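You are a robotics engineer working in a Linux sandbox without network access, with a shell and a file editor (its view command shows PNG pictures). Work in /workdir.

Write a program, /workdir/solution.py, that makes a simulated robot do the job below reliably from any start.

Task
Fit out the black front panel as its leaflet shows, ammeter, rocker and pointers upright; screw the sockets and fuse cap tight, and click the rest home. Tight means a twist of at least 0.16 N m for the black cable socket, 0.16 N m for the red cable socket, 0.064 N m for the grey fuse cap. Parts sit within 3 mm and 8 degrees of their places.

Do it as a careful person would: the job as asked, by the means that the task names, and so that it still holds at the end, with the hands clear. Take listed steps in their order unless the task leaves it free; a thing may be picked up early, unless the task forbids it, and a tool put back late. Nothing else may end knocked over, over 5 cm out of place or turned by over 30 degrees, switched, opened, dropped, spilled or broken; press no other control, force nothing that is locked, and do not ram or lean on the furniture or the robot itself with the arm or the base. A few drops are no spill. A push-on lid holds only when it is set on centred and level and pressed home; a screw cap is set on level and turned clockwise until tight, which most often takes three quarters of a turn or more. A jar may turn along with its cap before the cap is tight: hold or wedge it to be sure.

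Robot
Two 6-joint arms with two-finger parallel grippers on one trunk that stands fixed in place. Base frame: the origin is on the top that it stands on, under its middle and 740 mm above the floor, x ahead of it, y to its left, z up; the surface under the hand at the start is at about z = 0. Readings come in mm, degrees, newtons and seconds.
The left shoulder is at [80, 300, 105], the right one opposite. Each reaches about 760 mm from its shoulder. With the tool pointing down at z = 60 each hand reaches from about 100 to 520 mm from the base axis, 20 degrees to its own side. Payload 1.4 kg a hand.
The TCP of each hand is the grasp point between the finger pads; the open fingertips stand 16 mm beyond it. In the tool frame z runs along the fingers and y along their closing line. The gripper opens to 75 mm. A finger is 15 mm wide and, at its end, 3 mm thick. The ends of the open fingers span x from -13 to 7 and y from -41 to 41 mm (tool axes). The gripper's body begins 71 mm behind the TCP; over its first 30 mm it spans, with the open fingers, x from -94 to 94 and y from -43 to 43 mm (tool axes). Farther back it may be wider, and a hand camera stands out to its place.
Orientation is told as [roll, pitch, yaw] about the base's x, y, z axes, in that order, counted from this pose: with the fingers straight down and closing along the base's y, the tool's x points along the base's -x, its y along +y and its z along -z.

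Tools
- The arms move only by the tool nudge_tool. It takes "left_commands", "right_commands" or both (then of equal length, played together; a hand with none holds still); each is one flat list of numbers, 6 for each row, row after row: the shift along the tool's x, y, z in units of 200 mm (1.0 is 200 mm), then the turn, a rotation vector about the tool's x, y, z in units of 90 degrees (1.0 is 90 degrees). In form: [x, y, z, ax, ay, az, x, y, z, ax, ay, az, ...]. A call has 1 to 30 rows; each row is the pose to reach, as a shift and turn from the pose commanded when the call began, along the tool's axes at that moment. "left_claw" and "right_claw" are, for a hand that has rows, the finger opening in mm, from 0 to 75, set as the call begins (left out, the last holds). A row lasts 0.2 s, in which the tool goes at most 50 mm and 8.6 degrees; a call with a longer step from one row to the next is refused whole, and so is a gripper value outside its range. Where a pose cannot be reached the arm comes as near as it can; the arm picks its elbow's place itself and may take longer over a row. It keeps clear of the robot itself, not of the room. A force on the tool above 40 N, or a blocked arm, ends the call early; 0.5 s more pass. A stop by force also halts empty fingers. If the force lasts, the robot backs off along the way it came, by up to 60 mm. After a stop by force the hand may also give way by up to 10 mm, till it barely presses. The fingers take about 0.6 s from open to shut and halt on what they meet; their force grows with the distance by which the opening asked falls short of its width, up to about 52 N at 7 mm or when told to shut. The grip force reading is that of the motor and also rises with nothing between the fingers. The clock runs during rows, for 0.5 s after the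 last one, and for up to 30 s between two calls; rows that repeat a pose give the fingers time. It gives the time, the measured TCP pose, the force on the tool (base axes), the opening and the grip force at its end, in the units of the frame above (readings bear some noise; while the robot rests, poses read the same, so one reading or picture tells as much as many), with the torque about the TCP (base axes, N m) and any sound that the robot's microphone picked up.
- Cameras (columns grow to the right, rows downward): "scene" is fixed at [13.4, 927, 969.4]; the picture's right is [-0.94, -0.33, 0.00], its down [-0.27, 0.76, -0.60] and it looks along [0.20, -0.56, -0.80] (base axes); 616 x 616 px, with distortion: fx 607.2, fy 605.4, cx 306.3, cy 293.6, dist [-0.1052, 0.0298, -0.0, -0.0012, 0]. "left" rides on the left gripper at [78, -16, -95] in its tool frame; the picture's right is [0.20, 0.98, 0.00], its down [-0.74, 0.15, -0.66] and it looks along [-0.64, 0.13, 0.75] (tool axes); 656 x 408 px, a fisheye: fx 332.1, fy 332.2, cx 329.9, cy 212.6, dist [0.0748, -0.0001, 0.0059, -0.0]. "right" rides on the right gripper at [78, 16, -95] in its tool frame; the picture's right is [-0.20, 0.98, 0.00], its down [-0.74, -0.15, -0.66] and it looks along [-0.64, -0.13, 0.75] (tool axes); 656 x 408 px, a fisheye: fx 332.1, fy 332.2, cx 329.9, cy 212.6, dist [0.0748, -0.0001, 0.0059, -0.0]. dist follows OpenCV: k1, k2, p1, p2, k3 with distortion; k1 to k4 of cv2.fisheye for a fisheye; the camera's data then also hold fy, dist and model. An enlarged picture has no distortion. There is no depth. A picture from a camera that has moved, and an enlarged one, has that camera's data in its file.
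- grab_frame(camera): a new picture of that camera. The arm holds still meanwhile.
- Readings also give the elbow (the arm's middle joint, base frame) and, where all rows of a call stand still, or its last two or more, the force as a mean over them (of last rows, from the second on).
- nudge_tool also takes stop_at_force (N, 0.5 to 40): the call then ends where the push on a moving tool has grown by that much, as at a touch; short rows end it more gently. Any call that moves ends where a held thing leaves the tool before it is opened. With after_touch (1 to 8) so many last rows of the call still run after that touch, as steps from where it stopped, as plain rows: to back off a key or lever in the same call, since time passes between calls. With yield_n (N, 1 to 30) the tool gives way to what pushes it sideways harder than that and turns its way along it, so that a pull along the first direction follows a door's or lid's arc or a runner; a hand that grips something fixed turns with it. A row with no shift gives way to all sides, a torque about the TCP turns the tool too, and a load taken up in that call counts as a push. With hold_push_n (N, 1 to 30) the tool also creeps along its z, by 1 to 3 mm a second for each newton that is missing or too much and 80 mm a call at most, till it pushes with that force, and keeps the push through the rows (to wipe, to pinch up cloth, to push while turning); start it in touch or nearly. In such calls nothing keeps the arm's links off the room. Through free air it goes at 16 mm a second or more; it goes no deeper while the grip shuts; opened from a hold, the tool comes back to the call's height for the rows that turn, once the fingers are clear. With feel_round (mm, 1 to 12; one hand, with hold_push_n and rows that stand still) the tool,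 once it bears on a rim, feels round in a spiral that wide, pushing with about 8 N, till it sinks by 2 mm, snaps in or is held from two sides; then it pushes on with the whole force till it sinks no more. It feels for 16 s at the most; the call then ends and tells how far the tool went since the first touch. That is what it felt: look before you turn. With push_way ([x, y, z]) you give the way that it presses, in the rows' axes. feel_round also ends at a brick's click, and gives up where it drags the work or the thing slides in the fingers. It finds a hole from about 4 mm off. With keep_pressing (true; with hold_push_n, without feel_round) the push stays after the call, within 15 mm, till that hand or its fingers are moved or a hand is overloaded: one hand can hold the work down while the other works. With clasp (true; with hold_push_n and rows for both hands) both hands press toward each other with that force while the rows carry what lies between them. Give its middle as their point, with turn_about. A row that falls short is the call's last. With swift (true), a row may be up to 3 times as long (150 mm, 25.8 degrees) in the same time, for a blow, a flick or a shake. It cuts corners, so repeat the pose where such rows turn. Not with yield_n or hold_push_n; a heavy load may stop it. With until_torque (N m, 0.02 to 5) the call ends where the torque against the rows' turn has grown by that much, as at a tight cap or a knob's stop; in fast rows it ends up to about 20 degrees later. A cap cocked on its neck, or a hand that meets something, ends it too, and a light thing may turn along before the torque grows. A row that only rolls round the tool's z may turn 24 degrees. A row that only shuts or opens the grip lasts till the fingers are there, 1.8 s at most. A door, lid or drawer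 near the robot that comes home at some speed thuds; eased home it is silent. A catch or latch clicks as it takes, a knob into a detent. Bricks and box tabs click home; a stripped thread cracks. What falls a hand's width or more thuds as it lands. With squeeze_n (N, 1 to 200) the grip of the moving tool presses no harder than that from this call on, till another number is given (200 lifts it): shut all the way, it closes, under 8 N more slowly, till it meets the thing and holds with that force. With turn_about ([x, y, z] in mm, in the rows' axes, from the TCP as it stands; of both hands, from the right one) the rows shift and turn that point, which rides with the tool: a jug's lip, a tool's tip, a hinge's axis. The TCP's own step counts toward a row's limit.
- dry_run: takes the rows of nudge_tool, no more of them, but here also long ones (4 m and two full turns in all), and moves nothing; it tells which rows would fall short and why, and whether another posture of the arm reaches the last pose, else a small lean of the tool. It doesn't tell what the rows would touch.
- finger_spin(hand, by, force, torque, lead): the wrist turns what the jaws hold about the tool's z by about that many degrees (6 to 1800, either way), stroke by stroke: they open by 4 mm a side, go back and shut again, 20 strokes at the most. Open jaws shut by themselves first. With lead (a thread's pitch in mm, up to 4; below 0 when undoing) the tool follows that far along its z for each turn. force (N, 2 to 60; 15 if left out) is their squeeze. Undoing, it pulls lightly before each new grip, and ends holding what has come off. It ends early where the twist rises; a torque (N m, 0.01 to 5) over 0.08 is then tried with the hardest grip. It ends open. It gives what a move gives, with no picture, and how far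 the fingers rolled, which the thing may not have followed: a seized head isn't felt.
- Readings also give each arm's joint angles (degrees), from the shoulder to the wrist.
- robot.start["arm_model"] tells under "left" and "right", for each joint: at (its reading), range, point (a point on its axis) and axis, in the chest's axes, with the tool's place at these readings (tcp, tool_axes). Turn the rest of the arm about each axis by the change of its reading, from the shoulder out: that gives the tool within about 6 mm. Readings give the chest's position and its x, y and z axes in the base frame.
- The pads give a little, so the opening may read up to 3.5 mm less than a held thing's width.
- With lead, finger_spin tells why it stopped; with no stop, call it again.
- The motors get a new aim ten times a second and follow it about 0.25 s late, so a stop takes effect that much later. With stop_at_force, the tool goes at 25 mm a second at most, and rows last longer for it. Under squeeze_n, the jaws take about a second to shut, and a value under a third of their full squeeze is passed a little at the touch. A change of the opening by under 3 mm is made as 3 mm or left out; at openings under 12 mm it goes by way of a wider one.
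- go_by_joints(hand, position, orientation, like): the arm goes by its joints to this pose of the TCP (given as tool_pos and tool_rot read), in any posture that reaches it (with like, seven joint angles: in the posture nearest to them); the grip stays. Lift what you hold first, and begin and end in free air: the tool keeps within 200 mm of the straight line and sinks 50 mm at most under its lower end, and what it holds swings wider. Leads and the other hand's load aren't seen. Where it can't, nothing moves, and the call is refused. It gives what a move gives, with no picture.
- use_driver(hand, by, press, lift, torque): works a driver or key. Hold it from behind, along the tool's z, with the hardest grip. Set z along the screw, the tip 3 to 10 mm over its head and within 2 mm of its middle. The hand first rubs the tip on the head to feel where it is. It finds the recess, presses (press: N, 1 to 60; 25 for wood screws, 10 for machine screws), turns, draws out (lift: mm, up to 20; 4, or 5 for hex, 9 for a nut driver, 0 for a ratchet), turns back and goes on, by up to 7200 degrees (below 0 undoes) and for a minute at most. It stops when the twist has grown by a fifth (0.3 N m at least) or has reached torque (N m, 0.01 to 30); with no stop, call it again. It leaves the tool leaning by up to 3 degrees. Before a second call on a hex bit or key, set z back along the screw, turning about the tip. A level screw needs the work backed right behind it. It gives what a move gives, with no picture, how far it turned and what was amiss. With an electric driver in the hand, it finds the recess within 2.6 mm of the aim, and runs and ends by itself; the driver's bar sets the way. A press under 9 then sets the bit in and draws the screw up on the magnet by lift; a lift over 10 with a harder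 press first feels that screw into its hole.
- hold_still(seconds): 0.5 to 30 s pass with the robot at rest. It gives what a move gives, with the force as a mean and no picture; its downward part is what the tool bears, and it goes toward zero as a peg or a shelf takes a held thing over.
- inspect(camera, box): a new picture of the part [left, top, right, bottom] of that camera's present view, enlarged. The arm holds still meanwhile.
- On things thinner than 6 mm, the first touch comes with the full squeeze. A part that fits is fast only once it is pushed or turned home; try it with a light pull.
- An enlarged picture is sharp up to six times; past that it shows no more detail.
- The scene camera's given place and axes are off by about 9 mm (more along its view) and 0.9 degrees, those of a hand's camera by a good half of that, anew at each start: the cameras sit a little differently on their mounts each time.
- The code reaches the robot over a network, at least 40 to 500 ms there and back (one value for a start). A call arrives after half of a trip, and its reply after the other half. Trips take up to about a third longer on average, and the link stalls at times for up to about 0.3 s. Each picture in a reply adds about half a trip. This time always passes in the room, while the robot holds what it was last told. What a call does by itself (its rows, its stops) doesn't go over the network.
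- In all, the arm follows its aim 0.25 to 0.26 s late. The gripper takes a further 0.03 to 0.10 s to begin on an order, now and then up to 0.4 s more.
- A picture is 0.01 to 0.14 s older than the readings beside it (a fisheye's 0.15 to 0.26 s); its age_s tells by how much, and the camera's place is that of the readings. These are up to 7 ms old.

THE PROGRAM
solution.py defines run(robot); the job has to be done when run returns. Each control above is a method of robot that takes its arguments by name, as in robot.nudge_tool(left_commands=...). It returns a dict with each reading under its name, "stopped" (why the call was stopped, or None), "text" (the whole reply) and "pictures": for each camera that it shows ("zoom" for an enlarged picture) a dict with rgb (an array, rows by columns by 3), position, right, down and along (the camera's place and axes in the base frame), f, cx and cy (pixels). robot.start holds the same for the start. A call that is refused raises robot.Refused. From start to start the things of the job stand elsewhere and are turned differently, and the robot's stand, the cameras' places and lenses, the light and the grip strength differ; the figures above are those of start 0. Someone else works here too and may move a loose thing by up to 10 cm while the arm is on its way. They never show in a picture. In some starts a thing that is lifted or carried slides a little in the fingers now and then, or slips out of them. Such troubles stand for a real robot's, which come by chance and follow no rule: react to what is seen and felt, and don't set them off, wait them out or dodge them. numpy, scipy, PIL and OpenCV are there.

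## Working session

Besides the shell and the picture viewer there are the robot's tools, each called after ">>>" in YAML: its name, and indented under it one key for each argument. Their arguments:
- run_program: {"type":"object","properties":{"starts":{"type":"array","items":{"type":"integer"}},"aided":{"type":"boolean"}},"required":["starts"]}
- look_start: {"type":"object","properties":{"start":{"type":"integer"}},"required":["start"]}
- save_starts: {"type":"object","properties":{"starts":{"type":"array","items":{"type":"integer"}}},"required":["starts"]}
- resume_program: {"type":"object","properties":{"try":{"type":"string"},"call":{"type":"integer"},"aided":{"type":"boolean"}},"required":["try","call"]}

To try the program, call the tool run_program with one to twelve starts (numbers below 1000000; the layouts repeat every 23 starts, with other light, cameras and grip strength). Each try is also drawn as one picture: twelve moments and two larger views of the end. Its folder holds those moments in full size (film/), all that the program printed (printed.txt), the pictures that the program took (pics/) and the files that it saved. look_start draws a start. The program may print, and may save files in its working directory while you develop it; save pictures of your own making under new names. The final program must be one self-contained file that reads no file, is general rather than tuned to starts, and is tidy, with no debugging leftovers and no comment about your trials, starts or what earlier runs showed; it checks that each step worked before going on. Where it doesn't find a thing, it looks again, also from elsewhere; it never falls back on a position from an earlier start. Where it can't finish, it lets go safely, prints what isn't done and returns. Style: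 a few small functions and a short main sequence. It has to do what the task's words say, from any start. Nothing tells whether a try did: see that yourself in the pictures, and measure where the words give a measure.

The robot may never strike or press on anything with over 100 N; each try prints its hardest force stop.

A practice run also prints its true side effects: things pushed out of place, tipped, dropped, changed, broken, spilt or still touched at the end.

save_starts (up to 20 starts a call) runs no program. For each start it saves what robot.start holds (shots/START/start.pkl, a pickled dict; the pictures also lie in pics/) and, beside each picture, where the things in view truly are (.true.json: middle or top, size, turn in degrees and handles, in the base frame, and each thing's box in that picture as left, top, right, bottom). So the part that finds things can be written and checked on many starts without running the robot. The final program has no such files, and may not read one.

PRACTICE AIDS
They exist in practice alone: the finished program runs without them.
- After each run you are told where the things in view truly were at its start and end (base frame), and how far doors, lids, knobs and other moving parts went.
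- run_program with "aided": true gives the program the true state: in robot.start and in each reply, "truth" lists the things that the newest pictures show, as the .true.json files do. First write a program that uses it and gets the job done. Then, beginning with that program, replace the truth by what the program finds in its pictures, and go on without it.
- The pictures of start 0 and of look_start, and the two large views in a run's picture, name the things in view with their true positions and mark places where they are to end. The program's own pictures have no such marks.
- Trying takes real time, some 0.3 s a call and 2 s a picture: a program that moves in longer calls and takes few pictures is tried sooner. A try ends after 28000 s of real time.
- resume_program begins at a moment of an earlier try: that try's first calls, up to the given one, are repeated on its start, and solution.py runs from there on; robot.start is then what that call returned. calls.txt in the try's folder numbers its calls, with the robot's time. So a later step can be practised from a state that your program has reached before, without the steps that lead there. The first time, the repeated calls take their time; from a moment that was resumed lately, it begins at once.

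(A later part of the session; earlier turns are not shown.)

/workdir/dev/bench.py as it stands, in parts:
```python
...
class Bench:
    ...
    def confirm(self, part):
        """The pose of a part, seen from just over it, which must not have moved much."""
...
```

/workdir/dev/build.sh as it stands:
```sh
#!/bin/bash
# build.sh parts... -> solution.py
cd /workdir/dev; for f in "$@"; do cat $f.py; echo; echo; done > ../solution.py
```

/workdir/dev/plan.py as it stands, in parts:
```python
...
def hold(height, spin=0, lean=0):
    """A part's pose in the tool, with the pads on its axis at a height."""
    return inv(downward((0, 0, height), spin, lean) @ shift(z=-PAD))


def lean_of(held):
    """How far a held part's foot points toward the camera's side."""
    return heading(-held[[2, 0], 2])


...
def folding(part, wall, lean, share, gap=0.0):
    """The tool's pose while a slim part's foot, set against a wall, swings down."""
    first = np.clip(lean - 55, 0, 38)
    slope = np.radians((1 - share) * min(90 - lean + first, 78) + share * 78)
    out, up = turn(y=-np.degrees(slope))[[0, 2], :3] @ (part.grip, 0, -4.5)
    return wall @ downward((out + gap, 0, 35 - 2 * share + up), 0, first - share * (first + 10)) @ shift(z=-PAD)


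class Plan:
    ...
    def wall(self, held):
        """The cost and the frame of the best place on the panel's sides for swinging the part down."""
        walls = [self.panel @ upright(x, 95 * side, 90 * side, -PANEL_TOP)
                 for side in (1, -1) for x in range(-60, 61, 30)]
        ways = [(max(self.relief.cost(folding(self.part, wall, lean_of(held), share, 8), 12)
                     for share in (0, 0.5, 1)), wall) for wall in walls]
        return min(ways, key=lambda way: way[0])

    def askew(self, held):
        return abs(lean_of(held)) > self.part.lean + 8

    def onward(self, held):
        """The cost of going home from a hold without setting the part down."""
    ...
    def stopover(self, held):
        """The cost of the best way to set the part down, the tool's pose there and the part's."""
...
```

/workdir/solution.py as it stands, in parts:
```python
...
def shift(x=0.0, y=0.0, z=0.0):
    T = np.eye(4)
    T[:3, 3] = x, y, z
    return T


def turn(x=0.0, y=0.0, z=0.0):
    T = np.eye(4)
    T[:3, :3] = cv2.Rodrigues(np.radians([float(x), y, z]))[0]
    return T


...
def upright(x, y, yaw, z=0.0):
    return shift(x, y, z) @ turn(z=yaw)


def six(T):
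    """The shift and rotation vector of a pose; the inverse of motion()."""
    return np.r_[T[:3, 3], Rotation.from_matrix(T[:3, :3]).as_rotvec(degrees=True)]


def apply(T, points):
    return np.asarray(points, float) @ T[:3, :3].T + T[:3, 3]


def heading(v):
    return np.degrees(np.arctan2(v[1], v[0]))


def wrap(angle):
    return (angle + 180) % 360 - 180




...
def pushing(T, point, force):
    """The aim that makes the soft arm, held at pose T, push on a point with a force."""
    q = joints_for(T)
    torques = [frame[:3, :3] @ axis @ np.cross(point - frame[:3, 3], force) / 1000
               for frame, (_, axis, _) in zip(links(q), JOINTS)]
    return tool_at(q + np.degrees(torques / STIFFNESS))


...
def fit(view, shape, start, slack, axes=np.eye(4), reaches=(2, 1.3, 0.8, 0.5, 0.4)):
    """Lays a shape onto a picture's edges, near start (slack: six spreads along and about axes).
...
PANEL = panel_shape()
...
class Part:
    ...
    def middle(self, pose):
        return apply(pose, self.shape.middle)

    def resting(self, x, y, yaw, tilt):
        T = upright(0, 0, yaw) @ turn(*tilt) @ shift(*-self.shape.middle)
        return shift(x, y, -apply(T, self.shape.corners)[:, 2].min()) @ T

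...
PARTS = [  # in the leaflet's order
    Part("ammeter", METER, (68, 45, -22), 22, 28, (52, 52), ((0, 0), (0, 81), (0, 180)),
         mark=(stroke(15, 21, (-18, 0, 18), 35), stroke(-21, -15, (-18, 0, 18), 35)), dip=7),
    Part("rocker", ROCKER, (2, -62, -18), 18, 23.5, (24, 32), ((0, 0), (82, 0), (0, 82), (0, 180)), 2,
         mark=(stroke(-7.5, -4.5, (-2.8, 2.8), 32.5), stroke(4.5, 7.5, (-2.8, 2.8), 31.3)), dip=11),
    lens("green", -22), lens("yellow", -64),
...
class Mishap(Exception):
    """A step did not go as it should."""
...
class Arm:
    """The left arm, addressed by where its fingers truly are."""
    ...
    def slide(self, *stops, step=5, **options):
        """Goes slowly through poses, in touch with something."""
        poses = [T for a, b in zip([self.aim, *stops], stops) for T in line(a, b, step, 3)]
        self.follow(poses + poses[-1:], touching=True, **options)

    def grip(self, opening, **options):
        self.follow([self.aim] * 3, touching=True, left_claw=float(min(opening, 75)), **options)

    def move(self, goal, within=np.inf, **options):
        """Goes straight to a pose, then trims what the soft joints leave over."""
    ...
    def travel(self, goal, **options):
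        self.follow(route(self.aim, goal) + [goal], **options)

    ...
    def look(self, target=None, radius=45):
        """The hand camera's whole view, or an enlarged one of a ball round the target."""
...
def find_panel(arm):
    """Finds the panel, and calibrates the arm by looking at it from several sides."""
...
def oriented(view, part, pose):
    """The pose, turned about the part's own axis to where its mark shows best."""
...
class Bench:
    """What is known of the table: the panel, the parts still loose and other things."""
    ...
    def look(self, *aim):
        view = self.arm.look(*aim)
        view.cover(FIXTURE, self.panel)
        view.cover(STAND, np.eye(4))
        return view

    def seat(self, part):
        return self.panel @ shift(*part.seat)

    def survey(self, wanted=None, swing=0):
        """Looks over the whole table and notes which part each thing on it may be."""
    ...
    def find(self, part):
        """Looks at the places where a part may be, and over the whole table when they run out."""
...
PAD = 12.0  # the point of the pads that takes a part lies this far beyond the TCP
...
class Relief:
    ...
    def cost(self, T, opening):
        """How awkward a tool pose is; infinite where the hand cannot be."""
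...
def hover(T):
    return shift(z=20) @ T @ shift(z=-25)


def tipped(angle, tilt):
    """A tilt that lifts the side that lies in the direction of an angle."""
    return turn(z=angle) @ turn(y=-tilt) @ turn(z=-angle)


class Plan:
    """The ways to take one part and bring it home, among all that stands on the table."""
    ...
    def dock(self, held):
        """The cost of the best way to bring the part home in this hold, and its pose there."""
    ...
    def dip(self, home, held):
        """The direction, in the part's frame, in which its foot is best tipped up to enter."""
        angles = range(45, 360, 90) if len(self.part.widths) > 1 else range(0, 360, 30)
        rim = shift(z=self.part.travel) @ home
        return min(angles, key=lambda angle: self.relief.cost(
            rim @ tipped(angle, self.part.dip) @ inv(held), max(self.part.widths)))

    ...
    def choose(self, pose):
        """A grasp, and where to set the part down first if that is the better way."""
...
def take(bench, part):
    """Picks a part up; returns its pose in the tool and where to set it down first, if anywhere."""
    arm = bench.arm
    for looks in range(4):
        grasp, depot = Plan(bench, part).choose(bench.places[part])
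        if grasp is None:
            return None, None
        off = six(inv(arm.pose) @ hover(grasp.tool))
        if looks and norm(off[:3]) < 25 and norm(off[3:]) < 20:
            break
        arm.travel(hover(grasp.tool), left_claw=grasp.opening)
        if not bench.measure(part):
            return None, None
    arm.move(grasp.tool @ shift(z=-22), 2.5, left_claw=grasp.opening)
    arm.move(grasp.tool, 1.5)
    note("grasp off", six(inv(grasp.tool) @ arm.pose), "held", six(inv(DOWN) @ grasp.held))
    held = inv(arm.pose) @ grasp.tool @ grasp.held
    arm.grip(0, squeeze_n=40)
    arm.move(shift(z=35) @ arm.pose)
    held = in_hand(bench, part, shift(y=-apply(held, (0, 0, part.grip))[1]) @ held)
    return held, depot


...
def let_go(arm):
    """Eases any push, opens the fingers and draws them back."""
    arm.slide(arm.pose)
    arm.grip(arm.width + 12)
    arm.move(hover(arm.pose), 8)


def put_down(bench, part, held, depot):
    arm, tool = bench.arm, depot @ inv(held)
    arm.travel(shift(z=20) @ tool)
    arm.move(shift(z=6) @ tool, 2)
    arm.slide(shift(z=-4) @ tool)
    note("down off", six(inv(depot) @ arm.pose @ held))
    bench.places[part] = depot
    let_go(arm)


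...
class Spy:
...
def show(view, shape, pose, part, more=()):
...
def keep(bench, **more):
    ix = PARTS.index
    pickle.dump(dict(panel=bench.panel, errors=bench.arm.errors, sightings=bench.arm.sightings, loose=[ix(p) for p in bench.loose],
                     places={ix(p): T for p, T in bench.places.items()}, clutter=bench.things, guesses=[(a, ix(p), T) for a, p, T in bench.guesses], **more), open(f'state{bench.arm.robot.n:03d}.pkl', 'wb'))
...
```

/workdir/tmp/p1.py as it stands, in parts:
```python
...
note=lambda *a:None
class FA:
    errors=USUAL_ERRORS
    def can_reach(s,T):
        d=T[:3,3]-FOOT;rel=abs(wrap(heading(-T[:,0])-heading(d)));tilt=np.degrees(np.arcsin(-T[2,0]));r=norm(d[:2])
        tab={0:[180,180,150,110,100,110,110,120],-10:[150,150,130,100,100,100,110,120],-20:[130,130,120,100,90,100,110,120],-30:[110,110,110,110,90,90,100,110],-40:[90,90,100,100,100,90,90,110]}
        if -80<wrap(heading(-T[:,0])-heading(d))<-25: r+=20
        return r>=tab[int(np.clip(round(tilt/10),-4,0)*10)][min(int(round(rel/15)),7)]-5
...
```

```bash
cd /workdir/dev; cat > job.py <<'E'
# ---------------------------------------------------------------- handling the parts


class Fitting:
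    """The work on one part, from the table to its seat."""

    def __init__(self, bench, part):
        self.bench, self.arm, self.part = bench, bench.arm, part
        self.held, self.home, self.misses = None, bench.seat(part), 0

    @property
    def pose(self):
        return self.arm.pose @ self.held

    def take(self):
        arm, bench, part = self.arm, self.bench, self.part
        if not bench.find(part):
            raise Mishap(f"the {part.name} is not to be found")
        seen = bench.places[part]
        grasp = Plan(bench, part).choose(seen, self.misses)
        arm.travel(hover(grasp.tool), left_claw=grasp.opening)
        tool = bench.confirm(part) @ inv(seen) @ grasp.tool
        arm.move(tool @ shift(z=-22), 2.5)
        arm.move(tool, 1.5)
        off = inv(arm.pose) @ tool
        note("grasp off", six(inv(off)))
        arm.grip(0, squeeze_n=40)
        self.held = shift(off[0, 3], 0, off[2, 3]) @ grasp.held
        arm.move(hover(tool))
        self.check()

    def check(self, swings=(0, -14, 14)):
        """Measures how the part lies in the fingers, between which it may have slid or swung."""
        arm, part = self.arm, self.part
        if arm.width < 4:
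            raise Mishap(f"the {part.name} is not in the hand")
        view, fits = arm.look(part.middle(self.pose), 60), []
        for swing, out in product(swings, (0, 5)):
            start = arm.pose @ shift(z=PAD + out) @ turn(y=swing) @ shift(z=-PAD) @ self.held
            pose, support = fit(view, part.shape, start, (2, 2, 2, 2, 4, 2), arm.pose, (3, 2, 1.3, 0.8, 0.5, 0.4))
            fits.append((support + 0.04 * (not fits), pose))
        support, pose = max(fits, key=lambda pair: pair[0])
        pose = oriented(view, part, pose)
        note("in hand", six(inv(self.pose) @ pose), support, "lean", lean_of(inv(arm.pose) @ pose), "pad", apply(inv(pose) @ arm.pose, (0, 0, PAD)), [round(s, 2) for s, _ in fits])
        show(view, part.shape, pose, part)
        if support > 0.25:
            self.held = inv(arm.pose) @ pose

    def let_go(self):
        """Eases any push, opens the fingers and draws them back."""
        arm = self.arm
        arm.slide(arm.pose)
        arm.grip(arm.width + 12)
        self.held = None
        arm.move(hover(arm.pose))

    def put_down(self, tool, rest):
        arm = self.arm
        arm.travel(shift(z=20) @ tool)
        arm.move(shift(z=7) @ tool, 2)
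        arm.slide(shift(z=-4) @ tool)
        note("down off", six(inv(tool) @ arm.pose), "at", self.part.middle(rest), rest[2, 2])
        self.bench.places[self.part] = rest
        self.let_go()

    def fold(self, wall):
        """Swings a slim part in line with the fingers by leaning its foot on the panel's side."""
        arm, lean, aims = self.arm, lean_of(self.held), []
        arm.travel(folding(self.part, wall, lean, 0, 20))
        arm.move(folding(self.part, wall, lean, 0, 8), 2)
        for share, push in ((0, 1), (0, 5), (0.25, 7), (0.5, 7), (0.75, 7), (1, 6)):
            tool = folding(self.part, wall, lean, share)
            force = wall[:3, :3] @ (-push, 0, 0.4 * push * (1 - share))
            aims.append(pushing(tool, apply(tool, (0, 0, PAD)), force))
        for aim in aims: arm.slide(aim); note("folding", apply(inv(wall) @ arm.pose, (0, 0, PAD)), np.degrees(np.arcsin(-arm.pose[2, 0])))
        arm.slide(folding(self.part, wall, lean, 1, 25), step=12)
        self.held = shift(z=PAD) @ turn(y=-lean) @ shift(z=-PAD) @ self.held
        self.check(np.arange(0, lean + 5, 12))

    def bring(self):
        """Holds the part over its seat, and measures both from there."""
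        arm, bench, part = self.arm, self.bench, self.part
        _, home = Plan(bench, part).dock(self.held)
        arm.travel(shift(z=part.travel + 14) @ home @ inv(self.held))
        self.check()
        view = arm.look()
        view.screens.append((part.shape, self.pose))
        panel, support = fit(view, PANEL, bench.panel, (2, 2, 2, 0.5, 0.5, 0.5), reaches=(3, 2, 1.5, 1, 0.5, 0.5))
        note("local", apply(inv(bench.panel) @ panel, part.seat) - part.seat, six(inv(bench.panel) @ panel)[3:], support)
        self.home = panel @ inv(bench.panel) @ home

    def enter(self):
        """Dips one edge of the part in, draws it to the wall, rights it and lets it sink."""
        arm, part, rim = self.arm, self.part, shift(z=self.part.travel) @ self.home
        angle = Plan(self.bench, part).dip(self.home, self.held, 137 * self.misses)
        way = (rim @ turn(z=angle))[:3, 0] * (-1 if part.cup else 1)
        aside, pull = (5.0, 4.0) if part.square else (2.0, 1.8)

        def at(out, up, tilt=0, twist=0, down=0, drag=0):
            pose = shift(*way * out) @ shift(z=up) @ rim @ turn(z=twist) @ tipped(angle, tilt)
            return pushing(pose @ inv(self.held), pose[:3, 3], (0, 0, -down) - drag * way)

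        def height():
            return (self.pose - rim)[2, 3]

        def where(s): note(s, angle, six(inv(rim) @ self.pose))
        arm.move(at(aside, 9, part.dip), 1.0)
        where("above")
        arm.slide(at(aside, -5, part.dip))
        where("dipped")
        up = height()
        arm.slide(at(aside, up, part.dip, down=2.5), at(0, up, part.dip, down=2.5, drag=pull),
                  at(0, up - 2, down=3, drag=pull),
                  *(at(0, up - 3, -1, twist, 3.5, 0.7 * pull) for twist in (2.5, -2.5, 0)))
        where("wiggled")
        for _ in range(4):
            up = height()
            arm.slide(*(at(0, up - 3, 0, twist, 4) for twist in (1.5, -1.5, 0)))
            where("sunk")
            if up - height() < 2 or height() < 4 - part.travel:
                break
        arm.slide(at(0, height(), down=1))
        where("eased")
        if height() > -part.travel / 2:
            arm.slide(at(0, 12))
            raise Mishap(f"the {part.name} did not go in")

    def advance(self):
        """Takes the next step toward the seat; tells whether the part is in it."""
        if self.held is None:
            self.take()
        plan = Plan(self.bench, self.part)
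        cost, *stopover = plan.stopover(self.held)
        if cost < plan.onward(self.held):
            self.put_down(*stopover)
        elif plan.askew(self.held):
            self.fold(plan.wall(self.held)[1])
        else:
            self.bring()
            self.enter()
            return True
        return False

    def recover(self):
        """Gets the hand clear after a mishap, and notes whether it still holds the part."""
        arm = self.arm
        self.misses += 1
        arm.follow([shift(z=up) @ arm.pose for up in (10, 25, 25, 25)])
        if self.held is not None and arm.width < 4:
            self.bench.places[self.part] = self.part.resting(*self.part.middle(self.pose)[:2], 0, (0, 0))
            self.held = None

    def press(self):
        """Presses the part home with the shut fingers, harder each time, till it clicks."""
        arm, tool, snaps = self.arm, Plan(self.bench, self.part).press(), self.arm.snaps
        tool = self.home @ turn(z=heading(self.bench.panel[:, 0]) - heading(self.home[:, 0])) @ inv(self.bench.seat(self.part)) @ tool
        top = apply(self.home, (0, 0, self.part.height))
        arm.travel(shift(z=22) @ tool, left_claw=0)
        arm.move(shift(z=12) @ tool, 1.5)
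        arm.slide(shift(z=-6) @ tool)
        note("touch", six(inv(tool) @ arm.pose))
        touch, before = shift(z=(arm.pose - tool)[2, 3]) @ tool, 2
        for force in (20, 27, 34):
            arm.follow([pushing(touch, top, (0, 0, -f)) for f in [*np.arange(before, force, 1.5), force, force]], True)
            note("pressed", force, six(inv(tool) @ arm.pose))
            before = force
            if arm.snaps > snaps:
                break
        arm.follow([pushing(touch, top, (0, 0, -f)) for f in np.arange(before, 0, -5)] + [shift(z=12) @ touch], True)
        arm.move(hover(tool))
E
cat > e11.py <<'E'
def screw_test(w):
    arm, part = w.arm, w.part
    axis = shift(*w.pose[:3, 3]); plan = Plan(w.bench, part); width = part.widths[0]
    base = axis @ turn(z=heading(arm.pose[:, 0]) + 180) @ inv(hold(part.grip))
    def at(a, down=0):
        T = axis @ turn(z=-a) @ inv(axis) @ base
        return pushing(T, axis[:3, 3], (0, 0, -down))
    ok = lambda a: plan.relief.cost(shift(z=3) @ at(a), width + 14)
    lo = hi = 0
    while ok(lo - 6) < 25: lo -= 6
    while ok(hi + 6) < 25: hi += 6
    note('range', lo, hi, arm.can_reach(*[at(a) for a in np.linspace(lo, hi, 12)]))
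    now = 0; total = 0; first = True
    def angle(): return -wrap(heading(arm.pose[:, 0]) - heading(base[:, 0]))
    for stroke in range(6):
        if not first:
            arm.slide(arm.pose); arm.grip(width + 14)
            arm.follow([at(a) for a in np.linspace(angle(), lo, int(abs(angle() - lo) / 20) + 2)[1:]] + [at(lo)], swift=True)
            arm.move(at(lo), 1.5); now = lo
            arm.grip(0, squeeze_n=20)
        first = False
        arm.slide(at(now, 4))
        t0 = arm.reply['left_torque'][2]
        arm.follow([at(a, 4) for a in np.linspace(now, hi, int((hi - now) / 7.5) + 2)[1:]] + [at(hi, 4)], True, until_torque=1.2 * part.twist)
        total += wrap(angle() - now - 100) + 100
        note('stroke', now, '->', angle(), 'total', total, 'z', (arm.pose - base)[2, 3], 'Tz', t0, arm.reply['left_torque'][2], arm.reply['stopped'])
        if arm.reply['stopped']: break
    arm.grip(0, squeeze_n=200)
    a0 = angle(); curve = []
    for a in a0 + np.arange(0, 1.5 * w.steps, 1.5):
        arm.follow([at(a, 4)] * 3, True); curve.append((round(a - a0), round(angle() - a0, 1), arm.reply['left_torque'][2]))
        if 'heard' in arm.reply['text'] or abs(curve[-1][2]) > 1.2: break
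    note('curve', ' '.join(f'{b}:{c:.2f}' for a, b, c in curve))
    w.let_go()
_follow = Arm.follow
def follow(self, *a, **k):
    try: _follow(self, *a, **k)
    except Mishap as e:
        if 'until_torque' in k and 'left the tool' not in str(e): return
        raise
Arm.follow = follow
def job(bench, parts):
    arm = bench.arm
    for part in parts:
        note('=====', part.name); keep(bench); w = Fitting(bench, part); w.steps = 16
        for _ in range(9):
            try:
                if w.advance(): break
            except Mishap as e:
                note('MISHAP', e); w.recover()
                if w.misses > 3: break
        if w.held is None: continue
        keep(bench, home=w.home, held=w.held); bench.places.pop(part, None)
        try:
            if part.twist: screw_test(w)
            else: w.let_go(); w.press()
        except Mishap as e: note('MISHAP', e); arm.grip(60); w.recover()
        view = arm.look(part.middle(w.home), 50)
        pose, sup = fit(view, part.shape, w.home, (1, 1, 5, 2, 2, 3), reaches=(4, 3, 2, 1, .5, .4)); note('seen', six(inv(w.home) @ pose), sup); show(view, part.shape, pose, part)
        bench.loose.remove(part)
def run(robot):
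    robot = Spy(robot); arm = Arm(robot)
    panel = find_panel(arm); note('PANEL', six(panel), arm.errors)
    bench = Bench(arm, panel); bench.survey(); keep(bench)
    job(bench, [PARTS[2], PARTS[4], PARTS[6], PARTS[7]])
E
sed -i 's/    def can_reach(s,T):/    def can_reach(s,T,*a):/' ../tmp/p1.py
./build.sh geo kin vis models parts match arm panel bench plan job tail e11; python3 -m pyflakes ../solution.py 2>&1 | head; python3 -c "
import ast;ast.parse(open('/workdir/solution.py').read())"; cd ..; python3 - <<'E'
exec(open('/workdir/dev/u2.py').read())
p=PARTS[2];W=upright(375,305,-90)
for lean in (95,60,30):
  for s in (0,.5,1):
    T=folding(p,W,lean,s);print(lean,s,apply(inv(W)@T,(0,0,PAD)),np.degrees(np.arcsin(-T[2,0])).round(),'foot',apply(inv(W)@T@hold(p.grip,0,lean),(0,0,0)))
h=hold(23.5,0,80);print(lean_of(h),lean_of(shift(z=PAD)@turn(y=-80)@shift(z=-PAD)@h))
E
```

```text
python3.13: No module named pyflakes
95 0 [22.16  0.   44.02] 38.0 foot [ 2.45 -0.   31.23]
95 0.5 [17.02  0.   50.82] 14.0 foot [-6.19  0.   47.14]
95 1 [ 9.29 -0.   55.05] -10.0 foot [-13.41   0.    61.13]
60 0 [21.83  0.   44.79] 5.0 foot [ 2.58 -0.   31.31]
60 0.5 [16.72  0.   51.11] -2.0 foot [-4.12 -0.   40.26]
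60 1 [ 9.29 -0.   55.05] -10.0 foot [-12.8    0.    47.01]
30 0 [15.65 -0.   53.1 ] 0.0 foot [ 3.9  -0.   32.75]
30 0.5 [12.62 -0.   54.33] -5.0 foot [-0.86 -0.   35.08]
30 1 [ 9.29 -0.   55.05] -10.0 foot [-5.82  0.   37.05]
80.00000000000001 7.169544338004019e-15
```

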